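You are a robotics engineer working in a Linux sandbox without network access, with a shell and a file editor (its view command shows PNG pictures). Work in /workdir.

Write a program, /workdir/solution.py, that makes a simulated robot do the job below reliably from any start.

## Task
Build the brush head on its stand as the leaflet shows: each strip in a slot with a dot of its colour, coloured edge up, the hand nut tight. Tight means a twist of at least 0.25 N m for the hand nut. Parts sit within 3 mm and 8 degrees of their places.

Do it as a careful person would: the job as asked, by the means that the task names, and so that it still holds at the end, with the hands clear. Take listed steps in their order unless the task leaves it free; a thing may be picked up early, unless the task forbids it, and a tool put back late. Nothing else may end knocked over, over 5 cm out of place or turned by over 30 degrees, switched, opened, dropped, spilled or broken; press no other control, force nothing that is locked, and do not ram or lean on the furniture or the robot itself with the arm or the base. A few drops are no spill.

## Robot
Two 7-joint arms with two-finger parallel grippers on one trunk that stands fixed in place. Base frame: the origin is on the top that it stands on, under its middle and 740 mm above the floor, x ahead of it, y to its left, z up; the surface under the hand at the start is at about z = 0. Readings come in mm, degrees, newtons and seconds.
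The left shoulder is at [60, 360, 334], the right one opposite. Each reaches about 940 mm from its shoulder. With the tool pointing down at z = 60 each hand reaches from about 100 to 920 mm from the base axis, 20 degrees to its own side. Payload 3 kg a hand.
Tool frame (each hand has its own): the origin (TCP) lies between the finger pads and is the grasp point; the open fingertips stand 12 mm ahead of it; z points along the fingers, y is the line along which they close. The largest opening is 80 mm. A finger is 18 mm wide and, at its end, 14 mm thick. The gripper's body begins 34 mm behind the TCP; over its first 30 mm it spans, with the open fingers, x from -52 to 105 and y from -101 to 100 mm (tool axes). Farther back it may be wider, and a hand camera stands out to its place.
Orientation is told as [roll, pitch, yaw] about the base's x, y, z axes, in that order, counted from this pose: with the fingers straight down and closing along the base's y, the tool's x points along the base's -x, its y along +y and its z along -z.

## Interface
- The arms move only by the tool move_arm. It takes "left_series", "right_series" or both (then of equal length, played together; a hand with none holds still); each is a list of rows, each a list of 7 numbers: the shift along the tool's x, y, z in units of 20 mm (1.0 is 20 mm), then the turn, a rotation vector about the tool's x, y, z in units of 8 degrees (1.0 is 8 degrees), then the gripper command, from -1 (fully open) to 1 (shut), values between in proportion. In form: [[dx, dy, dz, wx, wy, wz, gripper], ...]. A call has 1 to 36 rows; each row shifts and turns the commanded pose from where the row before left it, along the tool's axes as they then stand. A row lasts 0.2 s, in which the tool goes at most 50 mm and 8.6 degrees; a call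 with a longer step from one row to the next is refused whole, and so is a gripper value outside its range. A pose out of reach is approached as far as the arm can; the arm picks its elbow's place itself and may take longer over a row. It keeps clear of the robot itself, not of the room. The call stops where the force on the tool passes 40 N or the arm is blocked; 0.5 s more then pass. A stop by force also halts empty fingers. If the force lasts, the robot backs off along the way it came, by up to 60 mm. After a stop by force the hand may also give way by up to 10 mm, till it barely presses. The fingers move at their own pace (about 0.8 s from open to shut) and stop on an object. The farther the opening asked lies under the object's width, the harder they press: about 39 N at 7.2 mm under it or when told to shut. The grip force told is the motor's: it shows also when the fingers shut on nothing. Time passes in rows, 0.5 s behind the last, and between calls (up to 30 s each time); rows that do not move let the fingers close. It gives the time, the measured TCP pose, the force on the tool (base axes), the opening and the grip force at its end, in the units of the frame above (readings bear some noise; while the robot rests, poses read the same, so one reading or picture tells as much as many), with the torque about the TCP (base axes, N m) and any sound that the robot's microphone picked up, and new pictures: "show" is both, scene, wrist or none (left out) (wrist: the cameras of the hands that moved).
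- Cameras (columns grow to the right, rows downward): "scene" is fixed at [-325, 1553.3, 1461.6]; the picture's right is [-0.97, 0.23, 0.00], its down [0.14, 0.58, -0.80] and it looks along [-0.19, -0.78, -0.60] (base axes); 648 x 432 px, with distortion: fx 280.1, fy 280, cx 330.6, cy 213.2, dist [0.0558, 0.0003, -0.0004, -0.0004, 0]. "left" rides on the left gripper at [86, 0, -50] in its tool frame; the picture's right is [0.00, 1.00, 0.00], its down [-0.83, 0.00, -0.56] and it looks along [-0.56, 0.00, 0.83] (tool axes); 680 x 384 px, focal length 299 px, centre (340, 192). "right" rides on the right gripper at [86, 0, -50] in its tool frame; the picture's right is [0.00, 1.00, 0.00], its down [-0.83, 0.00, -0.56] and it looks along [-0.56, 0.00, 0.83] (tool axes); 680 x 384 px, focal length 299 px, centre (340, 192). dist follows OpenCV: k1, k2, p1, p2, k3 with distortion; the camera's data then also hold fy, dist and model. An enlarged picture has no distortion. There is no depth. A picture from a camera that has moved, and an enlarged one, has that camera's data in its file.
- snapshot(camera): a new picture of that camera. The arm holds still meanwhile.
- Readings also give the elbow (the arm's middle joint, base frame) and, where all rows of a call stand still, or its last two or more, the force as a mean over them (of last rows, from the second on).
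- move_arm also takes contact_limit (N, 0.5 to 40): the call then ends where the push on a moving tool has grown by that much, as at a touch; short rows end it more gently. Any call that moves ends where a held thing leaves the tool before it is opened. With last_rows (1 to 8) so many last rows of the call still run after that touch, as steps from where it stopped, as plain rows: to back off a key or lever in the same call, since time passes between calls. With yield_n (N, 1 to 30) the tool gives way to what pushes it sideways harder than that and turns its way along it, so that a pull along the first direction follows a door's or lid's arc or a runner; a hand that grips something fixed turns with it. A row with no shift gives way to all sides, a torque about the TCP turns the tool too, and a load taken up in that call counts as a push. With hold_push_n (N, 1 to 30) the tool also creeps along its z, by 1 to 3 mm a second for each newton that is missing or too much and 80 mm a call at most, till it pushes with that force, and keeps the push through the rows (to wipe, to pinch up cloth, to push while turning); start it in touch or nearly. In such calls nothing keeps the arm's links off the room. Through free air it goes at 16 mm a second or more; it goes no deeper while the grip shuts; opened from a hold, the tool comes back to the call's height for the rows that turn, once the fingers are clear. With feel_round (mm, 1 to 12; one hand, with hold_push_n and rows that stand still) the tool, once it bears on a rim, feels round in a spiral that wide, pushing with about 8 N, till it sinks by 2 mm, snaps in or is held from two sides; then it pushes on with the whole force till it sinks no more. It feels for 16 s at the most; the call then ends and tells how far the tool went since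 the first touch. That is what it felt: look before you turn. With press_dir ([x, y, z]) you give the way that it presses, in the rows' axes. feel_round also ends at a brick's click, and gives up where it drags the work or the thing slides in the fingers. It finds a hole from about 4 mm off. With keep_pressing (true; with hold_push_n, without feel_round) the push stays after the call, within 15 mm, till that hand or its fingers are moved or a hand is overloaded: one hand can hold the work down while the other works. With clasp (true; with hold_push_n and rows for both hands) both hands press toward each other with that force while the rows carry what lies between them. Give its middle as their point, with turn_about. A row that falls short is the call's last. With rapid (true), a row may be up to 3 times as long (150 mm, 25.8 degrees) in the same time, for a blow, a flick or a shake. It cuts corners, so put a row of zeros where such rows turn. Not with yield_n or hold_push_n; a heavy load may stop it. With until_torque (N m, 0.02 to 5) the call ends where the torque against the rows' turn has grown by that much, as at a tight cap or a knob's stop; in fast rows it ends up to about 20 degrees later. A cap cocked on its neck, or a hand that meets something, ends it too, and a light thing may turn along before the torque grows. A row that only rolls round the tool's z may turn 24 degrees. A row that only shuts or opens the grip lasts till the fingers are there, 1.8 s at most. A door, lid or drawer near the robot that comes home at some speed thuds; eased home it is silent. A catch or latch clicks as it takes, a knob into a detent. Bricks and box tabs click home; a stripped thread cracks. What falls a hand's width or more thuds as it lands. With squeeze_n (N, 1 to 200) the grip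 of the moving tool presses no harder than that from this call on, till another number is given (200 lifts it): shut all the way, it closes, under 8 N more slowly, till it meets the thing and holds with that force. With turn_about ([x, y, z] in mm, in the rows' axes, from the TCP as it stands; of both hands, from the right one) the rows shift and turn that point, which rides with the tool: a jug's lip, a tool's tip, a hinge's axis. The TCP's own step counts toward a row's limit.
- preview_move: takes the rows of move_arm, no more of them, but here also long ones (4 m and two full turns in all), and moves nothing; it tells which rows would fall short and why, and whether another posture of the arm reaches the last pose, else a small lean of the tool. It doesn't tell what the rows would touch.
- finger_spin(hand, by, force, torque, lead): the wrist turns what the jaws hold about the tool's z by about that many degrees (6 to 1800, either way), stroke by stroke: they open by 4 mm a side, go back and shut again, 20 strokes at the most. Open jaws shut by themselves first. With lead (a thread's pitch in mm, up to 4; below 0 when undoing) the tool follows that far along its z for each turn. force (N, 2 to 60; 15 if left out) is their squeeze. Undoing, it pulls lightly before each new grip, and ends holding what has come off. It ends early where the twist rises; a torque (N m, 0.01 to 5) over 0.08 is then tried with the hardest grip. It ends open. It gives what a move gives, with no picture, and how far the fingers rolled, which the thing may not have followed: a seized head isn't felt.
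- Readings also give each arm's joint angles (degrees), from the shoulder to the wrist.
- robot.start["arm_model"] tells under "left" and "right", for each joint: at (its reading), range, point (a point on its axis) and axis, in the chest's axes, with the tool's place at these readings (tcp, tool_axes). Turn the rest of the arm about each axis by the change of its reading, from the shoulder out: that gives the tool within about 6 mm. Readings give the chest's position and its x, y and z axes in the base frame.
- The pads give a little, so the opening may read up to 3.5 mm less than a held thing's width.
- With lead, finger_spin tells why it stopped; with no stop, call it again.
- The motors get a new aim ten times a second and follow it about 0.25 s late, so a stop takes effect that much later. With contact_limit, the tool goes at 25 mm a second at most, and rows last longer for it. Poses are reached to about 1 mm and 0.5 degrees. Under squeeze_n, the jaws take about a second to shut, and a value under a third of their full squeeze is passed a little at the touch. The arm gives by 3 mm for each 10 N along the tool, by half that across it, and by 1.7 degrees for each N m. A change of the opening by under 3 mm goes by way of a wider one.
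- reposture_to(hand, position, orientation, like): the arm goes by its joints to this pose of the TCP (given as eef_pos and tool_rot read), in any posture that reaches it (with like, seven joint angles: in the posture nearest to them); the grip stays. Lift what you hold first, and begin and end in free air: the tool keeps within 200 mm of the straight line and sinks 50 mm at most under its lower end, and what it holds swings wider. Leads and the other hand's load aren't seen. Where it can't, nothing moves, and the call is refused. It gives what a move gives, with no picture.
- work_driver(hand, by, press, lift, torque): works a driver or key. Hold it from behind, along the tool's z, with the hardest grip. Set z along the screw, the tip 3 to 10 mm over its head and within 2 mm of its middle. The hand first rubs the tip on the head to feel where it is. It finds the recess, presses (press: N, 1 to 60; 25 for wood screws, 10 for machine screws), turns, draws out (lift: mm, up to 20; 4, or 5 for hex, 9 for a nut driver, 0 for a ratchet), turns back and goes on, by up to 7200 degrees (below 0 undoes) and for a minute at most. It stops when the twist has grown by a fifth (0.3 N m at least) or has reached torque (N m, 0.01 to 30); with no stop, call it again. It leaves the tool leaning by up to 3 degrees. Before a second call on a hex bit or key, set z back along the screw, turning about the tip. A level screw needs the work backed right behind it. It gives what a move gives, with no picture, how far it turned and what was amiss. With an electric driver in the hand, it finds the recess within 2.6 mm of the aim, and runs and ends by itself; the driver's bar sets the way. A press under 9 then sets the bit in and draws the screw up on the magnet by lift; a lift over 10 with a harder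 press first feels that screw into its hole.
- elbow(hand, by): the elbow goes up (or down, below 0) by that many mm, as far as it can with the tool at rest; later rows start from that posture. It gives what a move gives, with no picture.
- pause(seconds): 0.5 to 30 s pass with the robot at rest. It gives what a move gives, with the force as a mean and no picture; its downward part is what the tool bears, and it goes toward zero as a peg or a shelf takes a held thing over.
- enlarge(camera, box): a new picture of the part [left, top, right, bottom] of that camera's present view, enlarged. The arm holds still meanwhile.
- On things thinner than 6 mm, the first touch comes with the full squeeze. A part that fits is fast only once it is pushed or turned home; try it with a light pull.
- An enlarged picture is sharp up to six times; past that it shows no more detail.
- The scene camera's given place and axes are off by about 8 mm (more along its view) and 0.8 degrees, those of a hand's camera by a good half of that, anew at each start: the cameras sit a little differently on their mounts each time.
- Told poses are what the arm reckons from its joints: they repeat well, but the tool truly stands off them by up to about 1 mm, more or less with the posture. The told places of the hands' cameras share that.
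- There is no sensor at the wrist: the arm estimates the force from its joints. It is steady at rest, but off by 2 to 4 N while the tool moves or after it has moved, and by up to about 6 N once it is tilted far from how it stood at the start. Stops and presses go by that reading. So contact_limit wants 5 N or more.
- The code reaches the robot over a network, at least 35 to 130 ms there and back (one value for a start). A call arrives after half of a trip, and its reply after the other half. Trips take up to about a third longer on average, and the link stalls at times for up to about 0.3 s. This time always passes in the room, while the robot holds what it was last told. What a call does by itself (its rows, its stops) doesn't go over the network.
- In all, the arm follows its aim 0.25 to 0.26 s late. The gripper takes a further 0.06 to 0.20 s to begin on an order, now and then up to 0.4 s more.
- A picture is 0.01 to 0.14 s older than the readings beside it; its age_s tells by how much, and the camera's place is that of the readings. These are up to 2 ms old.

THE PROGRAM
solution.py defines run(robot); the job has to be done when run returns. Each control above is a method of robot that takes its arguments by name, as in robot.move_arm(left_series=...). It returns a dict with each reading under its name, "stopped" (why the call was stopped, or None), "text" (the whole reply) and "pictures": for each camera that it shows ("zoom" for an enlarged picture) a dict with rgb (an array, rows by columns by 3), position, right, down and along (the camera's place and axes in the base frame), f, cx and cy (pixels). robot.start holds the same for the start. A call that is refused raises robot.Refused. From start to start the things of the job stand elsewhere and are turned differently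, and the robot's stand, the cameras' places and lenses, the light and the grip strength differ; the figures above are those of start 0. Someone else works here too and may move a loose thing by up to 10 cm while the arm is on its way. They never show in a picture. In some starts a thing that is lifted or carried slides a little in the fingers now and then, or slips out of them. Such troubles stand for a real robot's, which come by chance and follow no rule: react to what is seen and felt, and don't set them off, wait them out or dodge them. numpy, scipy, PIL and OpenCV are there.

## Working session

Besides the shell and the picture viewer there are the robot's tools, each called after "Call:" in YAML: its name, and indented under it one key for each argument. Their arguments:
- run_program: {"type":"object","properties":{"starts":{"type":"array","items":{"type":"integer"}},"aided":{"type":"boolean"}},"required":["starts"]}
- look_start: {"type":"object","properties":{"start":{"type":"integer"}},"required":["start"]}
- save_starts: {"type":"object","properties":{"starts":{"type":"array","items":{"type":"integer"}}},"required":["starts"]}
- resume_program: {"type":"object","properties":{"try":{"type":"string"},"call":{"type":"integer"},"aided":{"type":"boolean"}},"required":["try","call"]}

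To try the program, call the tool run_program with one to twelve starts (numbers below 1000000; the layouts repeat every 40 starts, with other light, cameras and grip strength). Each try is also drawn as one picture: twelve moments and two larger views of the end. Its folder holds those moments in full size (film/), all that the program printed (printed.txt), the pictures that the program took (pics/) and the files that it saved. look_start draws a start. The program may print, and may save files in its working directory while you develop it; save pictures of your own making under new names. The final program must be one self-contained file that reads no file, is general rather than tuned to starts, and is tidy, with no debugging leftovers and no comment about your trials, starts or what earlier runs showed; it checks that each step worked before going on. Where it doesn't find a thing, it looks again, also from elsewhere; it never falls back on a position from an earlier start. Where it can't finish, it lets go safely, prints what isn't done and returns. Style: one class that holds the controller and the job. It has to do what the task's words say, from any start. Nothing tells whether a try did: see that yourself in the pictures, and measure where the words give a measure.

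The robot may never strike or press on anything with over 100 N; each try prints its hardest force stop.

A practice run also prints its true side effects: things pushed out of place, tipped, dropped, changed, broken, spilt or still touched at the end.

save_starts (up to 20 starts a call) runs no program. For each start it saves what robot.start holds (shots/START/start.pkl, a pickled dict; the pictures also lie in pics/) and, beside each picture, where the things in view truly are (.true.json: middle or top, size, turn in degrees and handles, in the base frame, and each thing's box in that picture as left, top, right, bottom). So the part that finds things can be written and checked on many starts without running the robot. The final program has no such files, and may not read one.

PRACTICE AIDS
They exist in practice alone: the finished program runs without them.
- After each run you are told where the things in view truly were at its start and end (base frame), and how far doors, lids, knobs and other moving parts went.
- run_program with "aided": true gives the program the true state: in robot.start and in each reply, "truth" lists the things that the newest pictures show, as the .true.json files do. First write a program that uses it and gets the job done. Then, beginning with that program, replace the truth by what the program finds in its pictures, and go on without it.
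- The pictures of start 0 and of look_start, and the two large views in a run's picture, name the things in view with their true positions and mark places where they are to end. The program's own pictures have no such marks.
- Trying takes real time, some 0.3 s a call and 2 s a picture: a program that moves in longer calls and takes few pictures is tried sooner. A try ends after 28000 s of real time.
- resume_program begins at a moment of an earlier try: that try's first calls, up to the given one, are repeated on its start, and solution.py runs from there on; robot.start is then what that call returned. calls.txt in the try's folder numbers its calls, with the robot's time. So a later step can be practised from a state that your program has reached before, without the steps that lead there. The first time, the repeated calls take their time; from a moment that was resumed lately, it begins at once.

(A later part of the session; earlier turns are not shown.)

Call:
run_program:
  starts: [1023,1024,1025,1026,1027,1028,1029,1030,1031,1032,1033,1034]
  aided: false

```text
start 1023: the program ran to its end; ended at 1269 s after 826 calls; force stops 0; side effects: none; picture: runs/045_start1023/film.png
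truly, at the start (base frame, mm): slotted hub middle [193.0, 673.0, 33.0], turned 158.0 degrees; end flange middle [387.0, 666.0, 16.0], turned 23.0 degrees; spacer ring middle [279.0, 556.0, 20.0], turned 103.0 degrees; end flange middle [164.0, 461.0, 4.0], turned -83.0 degrees; red brush strip middle [318.0, 555.0, 37.0], turned -90.0 degrees; blue brush strip middle [318.0, 235.0, 37.0], turned -90.0 degrees; red brush strip middle [362.0, 555.0, 37.0], turned -90.0 degrees; blue brush strip middle [362.0, 235.0, 37.0], turned -90.0 degrees; red brush strip middle [406.0, 555.0, 37.0], turned -90.0 degrees; blue brush strip middle [406.0, 235.0, 37.0], turned -90.0 degrees; red brush strip middle [450.0, 555.0, 37.0], turned -90.0 degrees; blue brush strip middle [450.0, 235.0, 37.0], turned -90.0 degrees; hand nut middle [170.0, 543.0, 8.0], turned -40.0 degrees; dressing stand middle [365.0, 395.0, 85.0], turned -90.0 degrees; brush head kit board middle [340.0, 395.0, 12.0], turned -90.0 degrees; leaflet middle [605.0, 409.0, 133.0], turned -89.0 degrees
truly, at the end (base frame, mm): slotted hub middle [364.0, 396.0, 91.0], turned 89.0 degrees; spacer ring middle [364.0, 396.0, 50.0], turned -68.0 degrees; end flange middle [364.0, 396.0, 62.0], turned -157.0 degrees; spacer ring middle [363.0, 396.0, 132.0], turned 100.0 degrees; end flange middle [363.0, 395.0, 120.0], turned -107.0 degrees; red brush strip middle [318.0, 397.0, 90.0], turned 179.0 degrees; blue brush strip middle [331.0, 364.0, 90.0], turned -136.0 degrees; red brush strip middle [366.0, 442.0, 90.0], turned 89.0 degrees; blue brush strip middle [398.0, 428.0, 90.0], turned 44.0 degrees; red brush strip middle [364.0, 349.0, 90.0], turned -91.0 degrees; blue brush strip middle [397.0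, 362.0, 90.0], turned -46.0 degrees; red brush strip middle [411.0, 395.0, 90.0], turned -1.0 degrees; blue brush strip middle [333.0, 429.0, 90.0], turned 134.0 degrees; thick washer middle [364.0, 395.0, 142.0], turned -139.0 degrees; hand nut middle [364.0, 395.0, 152.0], turned -81.0 degrees
The brush head is built; its nut stands fast at a twist of 0.46 N m.

start 1024: the program ran to its end; ended at 982 s after 631 calls; force stops 0; side effects: none; picture: runs/045_start1024/film.png
truly, at the start (base frame, mm): slotted hub middle [131.0, 154.0, 25.0], turned 127.0 degrees; blue brush strip middle [268.0, -115.0, 37.0], turned -90.0 degrees; blue brush strip middle [312.0, -115.0, 37.0], turned -90.0 degrees; red brush strip middle [356.0, 205.0, 37.0], turned -90.0 degrees; red brush strip middle [400.0, 205.0, 37.0], turned -90.0 degrees; leaflet middle [554.0, 82.0, 133.0], turned -90.0 degrees; cup hinge middle [420.0, -295.0, 31.0], turned -90.0 degrees; cup hinge middle [420.0, -375.0, 31.0], turned -90.0 degrees; dressing stand middle [315.0, 45.0, 85.0], turned -90.0 degrees; brush head kit board middle [290.0, 45.0, 12.0], turned -90.0 degrees
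truly, at the end (base frame, mm): slotted hub middle [315.0, 45.0, 91.0], turned -92.0 degrees; spacer ring middle [315.0, 45.0, 131.0], turned 1.0 degrees; end flange middle [315.0, 45.0, 120.0], turned -18.0 degrees; spacer ring middle [315.0, 44.0, 50.0], turned -178.0 degrees; end flange middle [315.0, 44.0, 62.0], turned -119.0 degrees; red brush strip middle [269.0, 47.0, 90.0], turned 178.0 degrees; blue brush strip middle [281.0, 13.0, 90.0], turned -137.0 degrees; red brush strip middle [317.0, 91.0, 90.0], turned 88.0 degrees; blue brush strip middle [283.0, 78.0, 90.0], turned 133.0 degrees; red brush strip middle [314.0, -1.0, 90.0], turned -92.0 degrees; blue brush strip middle [346.0, 11.0, 90.0], turned -47.0 degrees; red brush strip middle [361.0, 43.0, 90.0], turned -2.0 degrees; blue brush strip middle [349.0, 76.0, 90.0], turned 43.0 degrees; thick washer middle [315.0, 45.0, 141.0], turned -67.0 degrees; hand nut middle [315.0, 45.0, 151.0], turned 139.0 degrees
The brush head is built; its nut stands fast at a twist of 0.75 N m.

start 1025: the program ran to its end; ended at 987 s after 631 calls; force stops 0; side effects: none; picture: runs/045_start1025/film.png
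truly, at the start (base frame, mm): slotted hub middle [445.0, 366.0, 37.0], turned -155.0 degrees; spacer ring middle [462.0, 68.0, 20.0], turned -105.0 degrees; spacer ring middle [246.0, -99.0, 20.0], turned 179.0 degrees; blue brush strip middle [318.0, -65.0, 37.0], turned -90.0 degrees; red brush strip middle [362.0, 255.0, 37.0], turned -90.0 degrees; blue brush strip middle [362.0, -65.0, 37.0], turned -90.0 degrees; red brush strip middle [406.0, 255.0, 37.0], turned -90.0 degrees; blue brush strip middle [406.0, -65.0, 37.0], turned -90.0 degrees; red brush strip middle [450.0, 255.0, 37.0], turned -90.0 degrees; blue brush strip middle [450.0, -65.0, 37.0], turned -90.0 degrees; leaflet middle [605.0, 69.0, 133.0], turned -87.0 degrees; cup hinge middle [470.0, -245.0, 31.0], turned -90.0 degrees; cup hinge middle [470.0, -325.0, 31.0], turned -90.0 degrees; dressing stand middle [365.0, 95.0, 85.0], turned -90.0 degrees; door rail middle [315.0, -252.0, 9.0], turned 0.0 degrees; brush head kit board middle [340.0, 95.0, 12.0], turned -90.0 degrees
truly, at the end (base frame, mm): slotted hub middle [365.0, 95.0, 91.0], turned -94.0 degrees; spacer ring middle [365.0, 95.0, 50.0], turned 106.0 degrees; end flange middle [366.0, 95.0, 120.0], turned -2.0 degrees; spacer ring middle [366.0, 94.0, 131.0], turned 164.0 degrees; end flange middle [366.0, 94.0, 62.0], turned -157.0 degrees; red brush strip middle [319.0, 98.0, 90.0], turned 176.0 degrees; blue brush strip middle [330.0, 64.0, 90.0], turned -139.0 degrees; red brush strip middle [369.0, 141.0, 90.0], turned 86.0 degrees; blue brush strip middle [335.0, 130.0, 90.0], turned 131.0 degrees; red brush strip middle [362.0, 49.0, 90.0], turned -94.0 degrees; blue brush strip middle [396.0, 60.0, 90.0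], turned -49.0 degrees; red brush strip middle [411.0, 92.0, 90.0], turned -4.0 degrees; blue brush strip middle [400.0, 125.0, 90.0], turned 41.0 degrees; thick washer middle [365.0, 94.0, 141.0], turned 19.0 degrees; hand nut middle [365.0, 95.0, 151.0], turned 110.0 degrees
The brush head is built; its nut stands fast at a twist of 0.74 N m.

start 1026: the program ran to its end; ended at 1062 s after 683 calls; force stops 0; side effects: none; picture: runs/045_start1026/film.png
truly, at the start (base frame, mm): slotted hub middle [436.0, 402.0, 33.0], turned 167.0 degrees; spacer ring middle [151.0, -105.0, 8.0], turned 30.0 degrees; end flange middle [346.0, 380.0, 16.0], turned -162.0 degrees; spacer ring middle [194.0, 281.0, 14.0], turned 162.0 degrees; red brush strip middle [318.0, 255.0, 37.0], turned -90.0 degrees; blue brush strip middle [318.0, -65.0, 37.0], turned -90.0 degrees; blue brush strip middle [362.0, -65.0, 37.0], turned -90.0 degrees; red brush strip middle [406.0, 255.0, 37.0], turned -90.0 degrees; blue brush strip middle [406.0, -65.0, 37.0], turned -90.0 degrees; red brush strip middle [450.0, 255.0, 37.0], turned -90.0 degrees; blue brush strip middle [450.0, -65.0, 37.0], turned -90.0 degrees; hand nut middle [478.0, 157.0, 15.0], turned 9.0 degrees; leaflet middle [610.0, 95.0, 133.0], turned -90.0 degrees; dressing stand middle [365.0, 95.0, 85.0], turned -90.0 degrees; brush head kit board middle [340.0, 95.0, 12.0], turned -90.0 degrees; cup hinge middle [470.0, -245.0, 31.0], turned -90.0 degrees
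truly, at the end (base frame, mm): slotted hub middle [365.0, 95.0, 91.0], turned -2.0 degrees; spacer ring middle [365.0, 95.0, 50.0], turned 154.0 degrees; end flange middle [365.0, 95.0, 62.0], turned 111.0 degrees; spacer ring middle [365.0, 95.0, 131.0], turned -66.0 degrees; end flange middle [365.0, 95.0, 120.0], turned 31.0 degrees; red brush strip middle [319.0, 97.0, 90.0], turned 178.0 degrees; blue brush strip middle [331.0, 63.0, 90.0], turned -137.0 degrees; red brush strip middle [363.0, 49.0, 90.0], turned -92.0 degrees; blue brush strip middle [334.0, 129.0, 90.0], turned 133.0 degrees; red brush strip middle [367.0, 141.0, 90.0], turned 88.0 degrees; blue brush strip middle [399.0, 126.0, 90.0], turned 43.0 degrees; red brush strip middle [411.0, 93.0, 90.0], turned -2.0 degrees; blue brush strip middle [396.0, 61.0, 90.0], turned -47.0 degrees; thick washer middle [365.0, 95.0, 141.0], turned -32.0 degrees; hand nut middle [365.0, 95.0, 151.0], turned -115.0 degrees
The brush head is built; its nut stands fast at a twist of 0.71 N m.

start 1027: the program ran to its end; ended at 1097 s after 728 calls; force stops 1, the hardest at 40 N; side effects: none; picture: runs/045_start1027/film.png
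truly, at the start (base frame, mm): slotted hub middle [355.0, 494.0, 25.0], turned 8.0 degrees; spacer ring middle [416.0, 410.0, 20.0], turned -65.0 degrees; end flange middle [243.0, 67.0, 16.0], turned -23.0 degrees; spacer ring middle [479.0, 137.0, 16.0], turned -91.0 degrees; end flange middle [422.0, -123.0, 16.0], turned 158.0 degrees; red brush strip middle [318.0, 305.0, 37.0], turned -90.0 degrees; blue brush strip middle [318.0, -15.0, 37.0], turned -90.0 degrees; red brush strip middle [362.0, 305.0, 37.0], turned -90.0 degrees; blue brush strip middle [362.0, -15.0, 37.0], turned -90.0 degrees; red brush strip middle [406.0, 305.0, 37.0], turned -90.0 degrees; blue brush strip middle [406.0, -15.0, 37.0], turned -90.0 degrees; red brush strip middle [450.0, 305.0, 37.0], turned -90.0 degrees; blue brush strip middle [450.0, -15.0, 37.0], turned -90.0 degrees; thick washer middle [250.0, 190.0, 22.0], turned -90.0 degrees; hand nut middle [175.0, 276.0, 8.0], turned 99.0 degrees; leaflet middle [610.0, 145.0, 133.0], turned -90.0 degrees
truly, at the end (base frame, mm): slotted hub middle [364.0, 146.0, 91.0], turned -95.0 degrees; end flange middle [363.0, 146.0, 120.0], turned -45.0 degrees; spacer ring middle [364.0, 145.0, 131.0], turned -180.0 degrees; end flange middle [364.0, 145.0, 62.0], turned -86.0 degrees; red brush strip middle [318.0, 150.0, 90.0], turned 175.0 degrees; blue brush strip middle [328.0, 116.0, 90.0], turned -140.0 degrees; red brush strip middle [368.0, 192.0, 90.0], turned 85.0 degrees; blue brush strip middle [334.0, 181.0, 90.0], turned 130.0 degrees; red brush strip middle [360.0, 99.0, 90.0], turned -95.0 degrees; blue brush strip middle [394.0, 110.0, 90.0], turned -50.0 degrees; red brush strip middle [410.0, 141.0,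 90.0], turned -5.0 degrees; blue brush strip middle [400.0, 175.0, 90.0], turned 40.0 degrees; hand nut middle [364.0, 145.0, 151.0], turned 151.0 degrees
The brush head is built; its nut stands fast at a twist of 0.60 N m.

start 1028: the program ran to its end; ended at 1142 s after 824 calls; force stops 0; side effects: none; picture: runs/045_start1028/film.png
truly, at the start (base frame, mm): slotted hub middle [248.0, 323.0, 37.0], turned -14.0 degrees; spacer ring middle [175.0, 257.0, 8.0], turned -117.0 degrees; end flange middle [156.0, 82.0, 4.0], turned 50.0 degrees; spacer ring middle [178.0, -46.0, 8.0], turned 160.0 degrees; end flange middle [221.0, -148.0, 15.0], turned -84.0 degrees; red brush strip middle [318.0, 305.0, 37.0], turned -90.0 degrees; blue brush strip middle [318.0, -15.0, 37.0], turned -90.0 degrees; red brush strip middle [362.0, 305.0, 37.0], turned -90.0 degrees; blue brush strip middle [362.0, -15.0, 37.0], turned -90.0 degrees; red brush strip middle [406.0, 305.0, 37.0], turned -90.0 degrees; blue brush strip middle [406.0, -15.0, 37.0], turned -90.0 degrees; red brush strip middle [450.0, 305.0, 37.0], turned -90.0 degrees; blue brush strip middle [450.0, -15.0, 37.0], turned -90.0 degrees; thick washer middle [250.0, 190.0, 22.0], turned -90.0 degrees; hand nut middle [259.0, -46.0, 20.0], turned -45.0 degrees; leaflet middle [597.0, 148.0, 133.0], turned -93.0 degrees
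truly, at the end (base frame, mm): slotted hub middle [365.0, 145.0, 91.0], turned -1.0 degrees; spacer ring middle [365.0, 146.0, 132.0], turned 50.0 degrees; end flange middle [365.0, 146.0, 62.0], turned 68.0 degrees; end flange middle [365.0, 146.0, 120.0], turned 33.0 degrees; red brush strip middle [319.0, 146.0, 90.0], turned 179.0 degrees; blue brush strip middle [332.0, 113.0, 90.0], turned -136.0 degrees; red brush strip middle [366.0, 192.0, 90.0], turned 89.0 degrees; blue brush strip middle [333.0, 178.0, 90.0], turned 134.0 degrees; red brush strip middle [365.0, 99.0, 90.0], turned -91.0 degrees; blue brush strip middle [398.0, 112.0, 90.0], turned -46.0 degrees; red brush strip middle [412.0, 145.0, 90.0], turned -1.0 degrees; blue brush strip middle [398.0, 178.0, 90.0], turned 44.0 degrees; hand nut middle [365.0, 145.0, 152.0], turned 41.0 degrees
The brush head is built; its nut stands fast at a twist of 0.64 N m.

start 1029: the program ran to its end; ended at 1204 s after 839 calls; force stops 0; side effects: none; picture: runs/045_start1029/film.png
truly, at the start (base frame, mm): slotted hub middle [365.0, 468.0, 31.0], turned 97.0 degrees; end flange middle [265.0, 477.0, 4.0], turned 83.0 degrees; spacer ring middle [135.0, -115.0, 8.0], turned 93.0 degrees; end flange middle [223.0, -125.0, 16.0], turned -113.0 degrees; red brush strip middle [268.0, 305.0, 37.0], turned -90.0 degrees; blue brush strip middle [268.0, -15.0, 37.0], turned -90.0 degrees; red brush strip middle [312.0, 305.0, 37.0], turned -90.0 degrees; blue brush strip middle [312.0, -15.0, 37.0], turned -90.0 degrees; red brush strip middle [356.0, 305.0, 37.0], turned -90.0 degrees; blue brush strip middle [356.0, -15.0, 37.0], turned -90.0 degrees; red brush strip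 middle [400.0, 305.0, 37.0], turned -90.0 degrees; blue brush strip middle [400.0, -15.0, 37.0], turned -90.0 degrees; thick washer middle [200.0, 190.0, 22.0], turned -90.0 degrees; hand nut middle [139.0, 45.0, 8.0], turned 66.0 degrees; leaflet middle [554.0, 130.0, 133.0], turned -93.0 degrees; cup hinge middle [420.0, -195.0, 31.0], turned -90.0 degrees
truly, at the end (base frame, mm): slotted hub middle [315.0, 145.0, 91.0], turned -5.0 degrees; spacer ring middle [315.0, 146.0, 131.0], turned 1.0 degrees; end flange middle [315.0, 144.0, 62.0], turned 113.0 degrees; end flange middle [315.0, 145.0, 120.0], turned 111.0 degrees; red brush strip middle [269.0, 149.0, 90.0], turned 175.0 degrees; blue brush strip middle [280.0, 115.0, 90.0], turned -140.0 degrees; red brush strip middle [319.0, 191.0, 90.0], turned 85.0 degrees; blue brush strip middle [345.0, 110.0, 90.0], turned -50.0 degrees; red brush strip middle [311.0, 99.0, 90.0], turned -95.0 degrees; blue brush strip middle [286.0, 181.0, 90.0], turned 130.0 degrees; red brush strip middle [361.0, 141.0, 90.0], turned -5.0 degrees; blue brush strip middle [351.0, 174.0, 90.0], turned 40.0 degrees; thick washer middle [315.0, 145.0, 141.0], turned 140.0 degrees; hand nut middle [315.0, 145.0, 151.0], turned 153.0 degrees
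The brush head is built; its nut stands fast at a twist of 0.34 N m.

start 1030: the program ran to its end; ended at 1005 s after 636 calls; force stops 0; side effects: none; picture: runs/045_start1030/film.png
truly, at the start (base frame, mm): slotted hub middle [255.0, 328.0, 37.0], turned 97.0 degrees; spacer ring middle [326.0, 282.0, 20.0], turned 74.0 degrees; end flange middle [394.0, 376.0, 4.0], turned -114.0 degrees; spacer ring middle [395.0, -211.0, 20.0], turned 144.0 degrees; end flange middle [326.0, -199.0, 16.0], turned -78.0 degrees; red brush strip middle [318.0, 205.0, 37.0], turned -90.0 degrees; blue brush strip middle [318.0, -115.0, 37.0], turned -90.0 degrees; red brush strip middle [362.0, 205.0, 37.0], turned -90.0 degrees; blue brush strip middle [362.0, -115.0, 37.0], turned -90.0 degrees; red brush strip middle [406.0, 205.0, 37.0], turned -90.0 degrees; blue brush strip middle [406.0, -115.0, 37.0], turned -90.0 degrees; red brush strip middle [450.0, 205.0, 37.0], turned -90.0 degrees; blue brush strip middle [450.0, -115.0, 37.0], turned -90.0 degrees; thick washer middle [250.0, 90.0, 22.0], turned -90.0 degrees; hand nut middle [328.0, -54.0, 20.0], turned -174.0 degrees; cup hinge middle [470.0, -295.0, 31.0], turned -90.0 degrees
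truly, at the end (base frame, mm): slotted hub middle [365.0, 45.0, 91.0], turned -2.0 degrees; spacer ring middle [365.0, 45.0, 50.0], turned -174.0 degrees; end flange middle [365.0, 45.0, 120.0], turned 129.0 degrees; spacer ring middle [365.0, 45.0, 131.0], turned -105.0 degrees; end flange middle [365.0, 45.0, 62.0], turned -25.0 degrees; red brush strip middle [319.0, 46.0, 90.0], turned 178.0 degrees; blue brush strip middle [332.0, 13.0, 90.0], turned -137.0 degrees; red brush strip middle [363.0, -1.0, 90.0], turned -92.0 degrees; blue brush strip middle [334.0, 79.0, 90.0], turned 133.0 degrees; red brush strip middle [367.0, 91.0, 90.0], turned 88.0 degrees; blue brush strip middle [399.0, 76.0, 90.0], turned 43.0 degrees; red brush strip middle [411.0, 43.0, 90.0], turned -2.0 degrees; blue brush strip middle [397.0, 11.0, 90.0], turned -47.0 degrees; thick washer middle [365.0, 45.0, 141.0], turned -133.0 degrees; hand nut middle [365.0, 45.0, 151.0], turned 51.0 degrees
The brush head is built; its nut stands fast at a twist of 0.64 N m.

start 1031: the program ran to its end; ended at 922 s after 609 calls; force stops 0; side effects: none; picture: runs/045_start1031/film.png
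truly, at the start (base frame, mm): slotted hub middle [310.0, 411.0, 31.0], turned -47.0 degrees; end flange middle [453.0, 358.0, 16.0], turned -47.0 degrees; blue brush strip middle [318.0, -65.0, 37.0], turned -90.0 degrees; blue brush strip middle [362.0, -65.0, 37.0], turned -90.0 degrees; red brush strip middle [406.0, 255.0, 37.0], turned -90.0 degrees; red brush strip middle [450.0, 255.0, 37.0], turned -90.0 degrees; leaflet middle [591.0, 91.0, 133.0], turned -88.0 degrees; dressing stand middle [365.0, 95.0, 85.0], turned -90.0 degrees; brush head kit board middle [340.0, 95.0, 12.0], turned -90.0 degrees
truly, at the end (base frame, mm): slotted hub middle [365.0, 95.0, 91.0], turned -92.0 degrees; spacer ring middle [364.0, 95.0, 131.0], turned 132.0 degrees; end flange middle [365.0, 94.0, 62.0], turned 67.0 degrees; spacer ring middle [365.0, 96.0, 50.0], turned -110.0 degrees; end flange middle [365.0, 95.0, 120.0], turned -29.0 degrees; red brush strip middle [319.0, 96.0, 90.0], turned 178.0 degrees; blue brush strip middle [332.0, 63.0, 90.0], turned -137.0 degrees; red brush strip middle [366.0, 141.0, 90.0], turned 88.0 degrees; blue brush strip middle [333.0, 129.0, 90.0], turned 133.0 degrees; red brush strip middle [364.0, 49.0, 90.0], turned -92.0 degrees; blue brush strip middle [399.0, 127.0, 90.0], turned 43.0 degrees; red brush strip middle [411.0, 94.0, 90.0], turned -2.0 degrees; blue brush strip middle [397.0, 62.0, 90.0], turned -47.0 degrees; thick washer middle [365.0, 95.0, 141.0], turned 147.0 degrees; hand nut middle [365.0, 95.0, 151.0], turned 140.0 degrees
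The brush head is built; its nut stands fast at a twist of 0.85 N m.

start 1032: the program ran to its end; ended at 1137 s after 800 calls; force stops 0; side effects: none; picture: runs/045_start1032/film.png
truly, at the start (base frame, mm): slotted hub middle [435.0, 476.0, 37.0], turned 24.0 degrees; end flange middle [204.0, -17.0, 14.0], turned -36.0 degrees; red brush strip middle [318.0, 355.0, 37.0], turned -90.0 degrees; blue brush strip middle [318.0, 35.0, 37.0], turned -90.0 degrees; red brush strip middle [362.0, 355.0, 37.0], turned -90.0 degrees; blue brush strip middle [362.0, 35.0, 37.0], turned -90.0 degrees; red brush strip middle [406.0, 355.0, 37.0], turned -90.0 degrees; blue brush strip middle [406.0, 35.0, 37.0], turned -90.0 degrees; red brush strip middle [450.0, 355.0, 37.0], turned -90.0 degrees; blue brush strip middle [450.0, 35.0, 37.0], turned -90.0 degrees; leaflet middle [603.0, 183.0, 133.0], turned -93.0 degrees; cup hinge middle [470.0, -145.0, 31.0], turned -90.0 degrees; dressing stand middle [365.0, 195.0, 85.0], turned -90.0 degrees; cup hinge middle [470.0, -225.0, 31.0], turned -90.0 degrees; brush head kit board middle [340.0, 195.0, 12.0], turned -90.0 degrees
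truly, at the end (base frame, mm): slotted hub middle [365.0, 195.0, 91.0], turned -96.0 degrees; spacer ring middle [365.0, 195.0, 131.0], turned -172.0 degrees; end flange middle [365.0, 195.0, 120.0], turned -70.0 degrees; spacer ring middle [365.0, 194.0, 50.0], turned -46.0 degrees; end flange middle [365.0, 195.0, 62.0], turned -152.0 degrees; red brush strip middle [319.0, 199.0, 90.0], turned 174.0 degrees; blue brush strip middle [329.0, 166.0, 90.0], turned -141.0 degrees; red brush strip middle [369.0, 241.0, 90.0], turned 84.0 degrees; blue brush strip middle [335.0, 230.0, 90.0], turned 129.0 degrees; red brush strip middle [360.0, 149.0, 90.0], turned -96.0 degrees; blue brush strip middle [394.0, 159.0, 90.0], turned -51.0 degrees; red brush strip middle [411.0, 190.0, 90.0], turned -6.0 degrees; blue brush strip middle [401.0, 224.0, 90.0], turned 39.0 degrees; thick washer middle [364.0, 195.0, 141.0], turned -70.0 degrees; hand nut middle [365.0, 195.0, 151.0], turned -44.0 degrees
The brush head is built; its nut stands fast at a twist of 0.46 N m.

start 1033: the program ran to its end; ended at 1137 s after 784 calls; force stops 0; side effects: none; picture: runs/045_start1033/film.png
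truly, at the start (base frame, mm): slotted hub middle [387.0, 442.0, 25.0], turned -126.0 degrees; spacer ring middle [488.0, 350.0, 8.0], turned -115.0 degrees; end flange middle [283.0, 431.0, 4.0], turned -93.0 degrees; spacer ring middle [230.0, 60.0, 20.0], turned -74.0 degrees; end flange middle [212.0, -164.0, 16.0], turned -164.0 degrees; red brush strip middle [318.0, 255.0, 37.0], turned -90.0 degrees; blue brush strip middle [318.0, -65.0, 37.0], turned -90.0 degrees; red brush strip middle [362.0, 255.0, 37.0], turned -90.0 degrees; blue brush strip middle [362.0, -65.0, 37.0], turned -90.0 degrees; red brush strip middle [406.0, 255.0, 37.0], turned -90.0 degrees; blue brush strip middle [406.0, -65.0, 37.0], turned -90.0 degrees; red brush strip middle [450.0, 255.0, 37.0], turned -90.0 degrees; blue brush strip middle [450.0, -65.0, 37.0], turned -90.0 degrees; thick washer middle [250.0, 140.0, 22.0], turned -90.0 degrees; hand nut middle [398.0, -171.0, 20.0], turned 34.0 degrees; leaflet middle [595.0, 78.0, 133.0], turned -91.0 degrees
truly, at the end (base frame, mm): slotted hub middle [364.0, 96.0, 91.0], turned 171.0 degrees; spacer ring middle [364.0, 96.0, 50.0], turned -1.0 degrees; end flange middle [364.0, 96.0, 120.0], turned 87.0 degrees; spacer ring middle [364.0, 96.0, 131.0], turned 62.0 degrees; end flange middle [364.0, 96.0, 62.0], turned 162.0 degrees; red brush strip middle [318.0, 103.0, 90.0], turned 171.0 degrees; blue brush strip middle [326.0, 69.0, 90.0], turned -144.0 degrees; red brush strip middle [371.0, 141.0, 90.0], turned 81.0 degrees; blue brush strip middle [336.0, 133.0, 90.0], turned 126.0 degrees; red brush strip middle [356.0, 50.0, 90.0], turned -99.0 degrees; blue brush strip middle [391.0, 59.0, 90.0], turned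 -54.0 degrees; red brush strip middle [409.0, 88.0, 90.0], turned -9.0 degrees; blue brush strip middle [401.0, 122.0, 90.0], turned 36.0 degrees; thick washer middle [364.0, 96.0, 141.0], turned 140.0 degrees; hand nut middle [364.0, 96.0, 151.0], turned 28.0 degrees
The brush head is built; its nut stands fast at a twist of 0.49 N m.

start 1034: the program ran to its end; ended at 1471 s after 864 calls; force stops 0; side effects: none; picture: runs/045_start1034/film.png
truly, at the start (base frame, mm): slotted hub middle [325.0, 367.0, 25.0], turned 102.0 degrees; spacer ring middle [416.0, 366.0, 8.0], turned 40.0 degrees; end flange middle [136.0, -81.0, 4.0], turned -110.0 degrees; red brush strip middle [318.0, 205.0, 37.0], turned -90.0 degrees; red brush strip middle [362.0, 205.0, 37.0], turned -90.0 degrees; blue brush strip middle [362.0, -115.0, 37.0], turned -90.0 degrees; red brush strip middle [406.0, 205.0, 37.0], turned -90.0 degrees; blue brush strip middle [406.0, -115.0, 37.0], turned -90.0 degrees; red brush strip middle [450.0, 205.0, 37.0], turned -90.0 degrees; blue brush strip middle [450.0, -115.0, 37.0], turned -90.0 degrees; leaflet middle [602.0, 120.0, 133.0], turned -92.0 degrees; cup hinge middle [470.0, -295.0, 31.0], turned -90.0 degrees; cup hinge middle [470.0, -375.0, 31.0], turned -90.0 degrees; dressing stand middle [365.0, 45.0, 85.0], turned -90.0 degrees; brush head kit board middle [340.0, 45.0, 12.0], turned -90.0 degrees
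truly, at the end (base frame, mm): slotted hub middle [365.0, 45.0, 91.0], turned 87.0 degrees; end flange middle [365.0, 45.0, 62.0], turned -34.0 degrees; spacer ring middle [366.0, 45.0, 131.0], turned -74.0 degrees; end flange middle [366.0, 44.0, 120.0], turned -122.0 degrees; red brush strip middle [319.0, 47.0, 90.0], turned 177.0 degrees; blue brush strip middle [332.0, 14.0, 90.0], turned -138.0 degrees; red brush strip middle [364.0, -1.0, 90.0], turned -93.0 degrees; blue brush strip middle [397.0, 11.0, 90.0], turned -48.0 degrees; red brush strip middle [368.0, 91.0, 90.0], turned 87.0 degrees; blue brush strip middle [400.0, 76.0, 90.0], turned 42.0 degrees; red brush strip middle [412.0, 43.0, 90.0], turned -3.0 degrees; blue brush strip middle [334.0, 79.0, 90.0], turned 132.0 degrees; thick washer middle [366.0, 45.0, 141.0], turned 94.0 degrees; hand nut middle [365.0, 45.0, 151.0], turned 138.0 degrees
The brush head is built; its nut stands fast at a twist of 1.02 N m.
```

```bash
cd /workdir && ls runs/045_start1033 runs/045_start1033/film && ls runs/045_start1033/pics | wc -l && ls runs/045_start1033/pics | tail -12 && tail -70 runs/045_start1033/calls.txt | cut -c1-200
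```

```text
runs/045_start1033:
calls.txt
film
film.png
pics
printed.txt
solution.py

runs/045_start1033/film:
00_0s.png
01_37s.png
02_78s.png
03_124s.png
04_182s.png
05_253s.png
06_347s.png
07_479s.png
08_658s.png
09_830s.png
10_993s.png
11_1137s.png
240
631_zoom.json
631_zoom.png
639_zoom.json
639_zoom.png
644_zoom.json
644_zoom.png
645_zoom.json
645_zoom.png
646_zoom.json
646_zoom.png
839_zoom.json
839_zoom.png
715 1059.7 s pause
716 1060.8 s pause
717 1061.9 s pause
718 1063.0 s pause
719 1063.8 s move_arm
720 1064.9 s pause
721 1066.0 s pause
722 1067.1 s pause
723 1068.2 s pause
724 1069.0 s move_arm
725 1070.1 s pause
726 1071.2 s pause
727 1072.3 s pause
728 1073.4 s pause
729 1074.2 s move_arm
730 1075.3 s pause
731 1076.4 s pause
732 1077.5 s pause
733 1078.6 s pause
734 1079.4 s move_arm
735 1080.5 s pause
736 1081.5 s pause
737 1082.7 s pause
738 1083.7 s pause
739 1084.5 s move_arm
740 1085.6 s pause
741 1086.7 s pause
742 1087.8 s pause
743 1088.9 s pause
744 1089.7 s move_arm
745 1090.8 s pause
746 1091.9 s pause
747 1093.0 s pause
748 1094.1 s pause
749 1094.9 s move_arm
750 1096.0 s pause
751 1097.1 s pause
752 1098.2 s pause
753 1099.3 s pause
754 1100.1 s move_arm
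755 1101.2 s pause
756 1102.3 s pause
757 1103.4 s pause
758 1104.5 s pause
759 1105.3 s move_arm
760 1106.4 s pause
761 1107.5 s pause
762 1108.6 s pause
763 1109.7 s pause
764 1110.5 s move_arm
765 1111.6 s pause
766 1112.7 s pause
767 1113.8 s pause
768 1114.9 s pause
769 1115.7 s move_arm
770 1116.8 s pause
771 1117.9 s pause
772 1119.0 s pause
773 1120.1 s pause
774 1120.9 s move_arm
775 1122.0 s pause
776 1123.1 s pause
777 1124.2 s pause
778 1125.2 s pause
779 1126.3 s move_arm
780 1127.9 s move_arm
781 1132.3 s move_arm
782 1133.1 s move_arm
783 1133.2 s enlarge
784 1136.8 s reposture_to
```

View /workdir/runs/045_start1033/film.png

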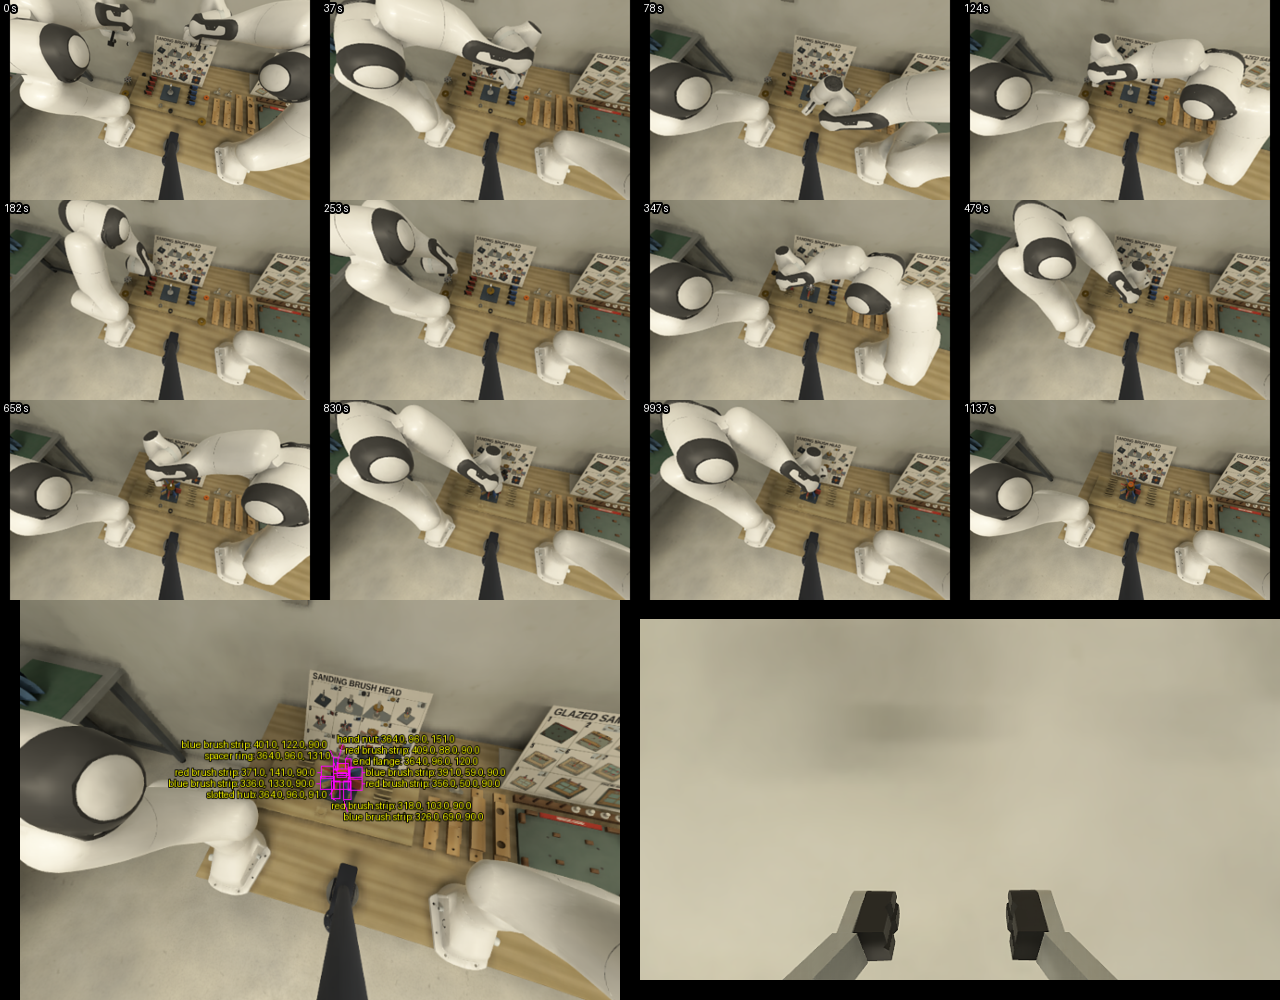

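```bash
cd /workdir && cat src/10_head.py
```

```text
"""Builds the sanding brush head on its stand with two arms and their hand cameras.

Lengths are in mm and angles in degrees; poses are 4 x 4 matrices in the base frame.
"""
from itertools import product
from types import SimpleNamespace as Record

import cv2
import numpy as np
from scipy.spatial.transform import Rotation

HANDS = ("left", "right")
X, Y, Z = np.eye(3)
DOWN = np.diag([-1.0, 1.0, -1.0, 1.0])
PARKED = np.array([0.0, -30, 0, 80, 0, 80, 0])
CARRY_HEIGHT = 215.0
WOBBLE = (0.3, 0.3, 0.3, 0.04, 0.04, 0.04)

# The kit, from the leaflet and the parts' sizes. Radius and height of the round parts:
ROUND = {"ring": (16.0, 16.0), "flange": (28.0, 8.0), "hub": (29.0, 50.0), "washer": (15.0, 4.0), "nut": (20.0, 16.0)}
BORE = {"ring": 9.15, "flange": 9.1, "washer": 5.35, "nut": 5.4}
CHAMFER = {"ring": 0.14, "flange": 0.12, "washer": 0.115, "nut": 0.1}
DOT_RADIUS = 13.17
STRIP = np.array([58.0, 9.4, 49.5])
AROUND_HOLDER = np.array([*product([-31.5], (-7, 7), (-22, -8, 8, 22)), *product((-27, -12), (-7, 7), (-27.2, 27.2))])
COLOURS = ("red", "blue")
STEPS = ("ring", "flange", "hub") + ("red",) * 4 + ("blue",) * 4 + ("flange", "ring", "washer", "nut")
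NAMES = {"ring": "spacer ring", "flange": "end flange", "hub": "hub", "red": "red strip", "blue": "blue strip",
         "washer": "washer", "nut": "hand nut"}
THREAD_PITCH = 1.5
# The twists in N m up to which the nut is spun and then turned; they leave room for the error of the wrist's reading.
FIRM, HARD = 0.5, 0.58
WEAK_GRIP = 28.0
# Heights over the underside of the stand:
PLATE, COLLAR, HUB_MIDDLE, SHOULDER, TIP = 18.0, 30.0, 79.2, 126.0, 146.0
BOARD_TOP, POST_TOP = 12.0, 20.0
GRID = 2.0
SLOT_RADIUS, LEAD_IN = 46.8, 0.7
MOST_LEAN = 53

# How many mm of its height the pads should cover on each part, best first.
OVERLAPS = {"ring": (14, 11, 8), "flange": (6.4, 5.2, 9, 13), "hub": (24, 18, 12), "washer": (7.5, 6, 2.6), "nut": (12, 9.5, 7),
            "red": (19, 14.5, 10.5, 7.8), "blue": (19, 14.5, 10.5, 7.8)}
# How far a part may lean in the fingers and still be mounted without a new grip.
MOST_PITCH = {"ring": 24, "flange": 16, "hub": 16, "washer": 24, "nut": 4, "red": 40, "blue": 40}
# Offsets along the seat's x and y for further tries when a part doesn't go on.
NUDGES = ((0, 0), (0.8, 0), (-0.8, 0), (0, 0.9), (0, -0.9), (1.6, 0), (-1.6, 0), (0.8, 0.9), (0.8, -0.9))


def shift(x=0.0, y=0.0, z=0.0):
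    pose = np.eye(4)
    pose[:3, 3] = x, y, z
    return pose


def turn(axis, angle):
    pose = np.eye(4)
    pose[:3, :3] = Rotation.from_rotvec(np.multiply(axis, angle), degrees=True).as_matrix()
    return pose


def apply(pose, points):
    return points @ np.swapaxes(pose[..., :3, :3], -1, -2) + pose[..., None, :3, 3]


def unit(vectors):
    return vectors / np.maximum(np.linalg.norm(vectors, axis=-1, keepdims=True), 1e-9)


def tilt_of(pose):
    return np.degrees(np.arccos(np.clip(pose[..., 2, 2], -1, 1)))


def yaw_of(pose):
    return np.degrees(np.arctan2(pose[..., 1, 0], pose[..., 0, 0]))


def ramp(values, start, end):
    return np.clip((values - start) / (end - start), 0, 1)


def wrap(angle, period=360.0):
    return (angle + period / 2) % period - period / 2


def estimate(pose, sigma, kind=None):
    """An uncertain pose, with the spread of its shifts and turns along its own axes."""
    return Record(kind=kind, pose=pose, prior=pose, sigma=np.array(sigma, float), share=0.0, seen=0, flat=False)


inv = np.linalg.inv


class BrushHeadJob:
    """The controller of both arms and the job that they do."""

    def __init__(self, robot):
        self.robot = robot
        self.now = robot.start
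        self.arm = {hand: self.read_arm_model(hand) for hand in HANDS}
        self.aim = {hand: self.tcp(hand) for hand in HANDS}
        self.berth = dict(self.aim)
        self.trail = {hand: [] for hand in HANDS}
        self.jaw = {hand: 80.0 for hand in HANDS}
        self.lens = {hand: estimate(np.eye(4), (5, 5, 5, 0.8, 0.8, 0.8)) for hand in HANDS}
        self.mount = {hand: inv(self.tcp(hand)) @ self.told_camera(self.now["pictures"][hand]) for hand in HANDS}
        self.frame = np.shape(self.now["pictures"]["left"]["rgb"])[:2]
        self.focal = self.now["pictures"]["left"]["f"]
        self.wood = {}
        self.parked = set()
        self.builders = HANDS
        self.held = None
        self.board = None
        self.leaflet = None
        self.stand = None
        self.loose = []
        self.built = []
        self.setbacks = []
        self.last_seen = None
        self.nut_twist = 0.0
        self.outlines = {}
```

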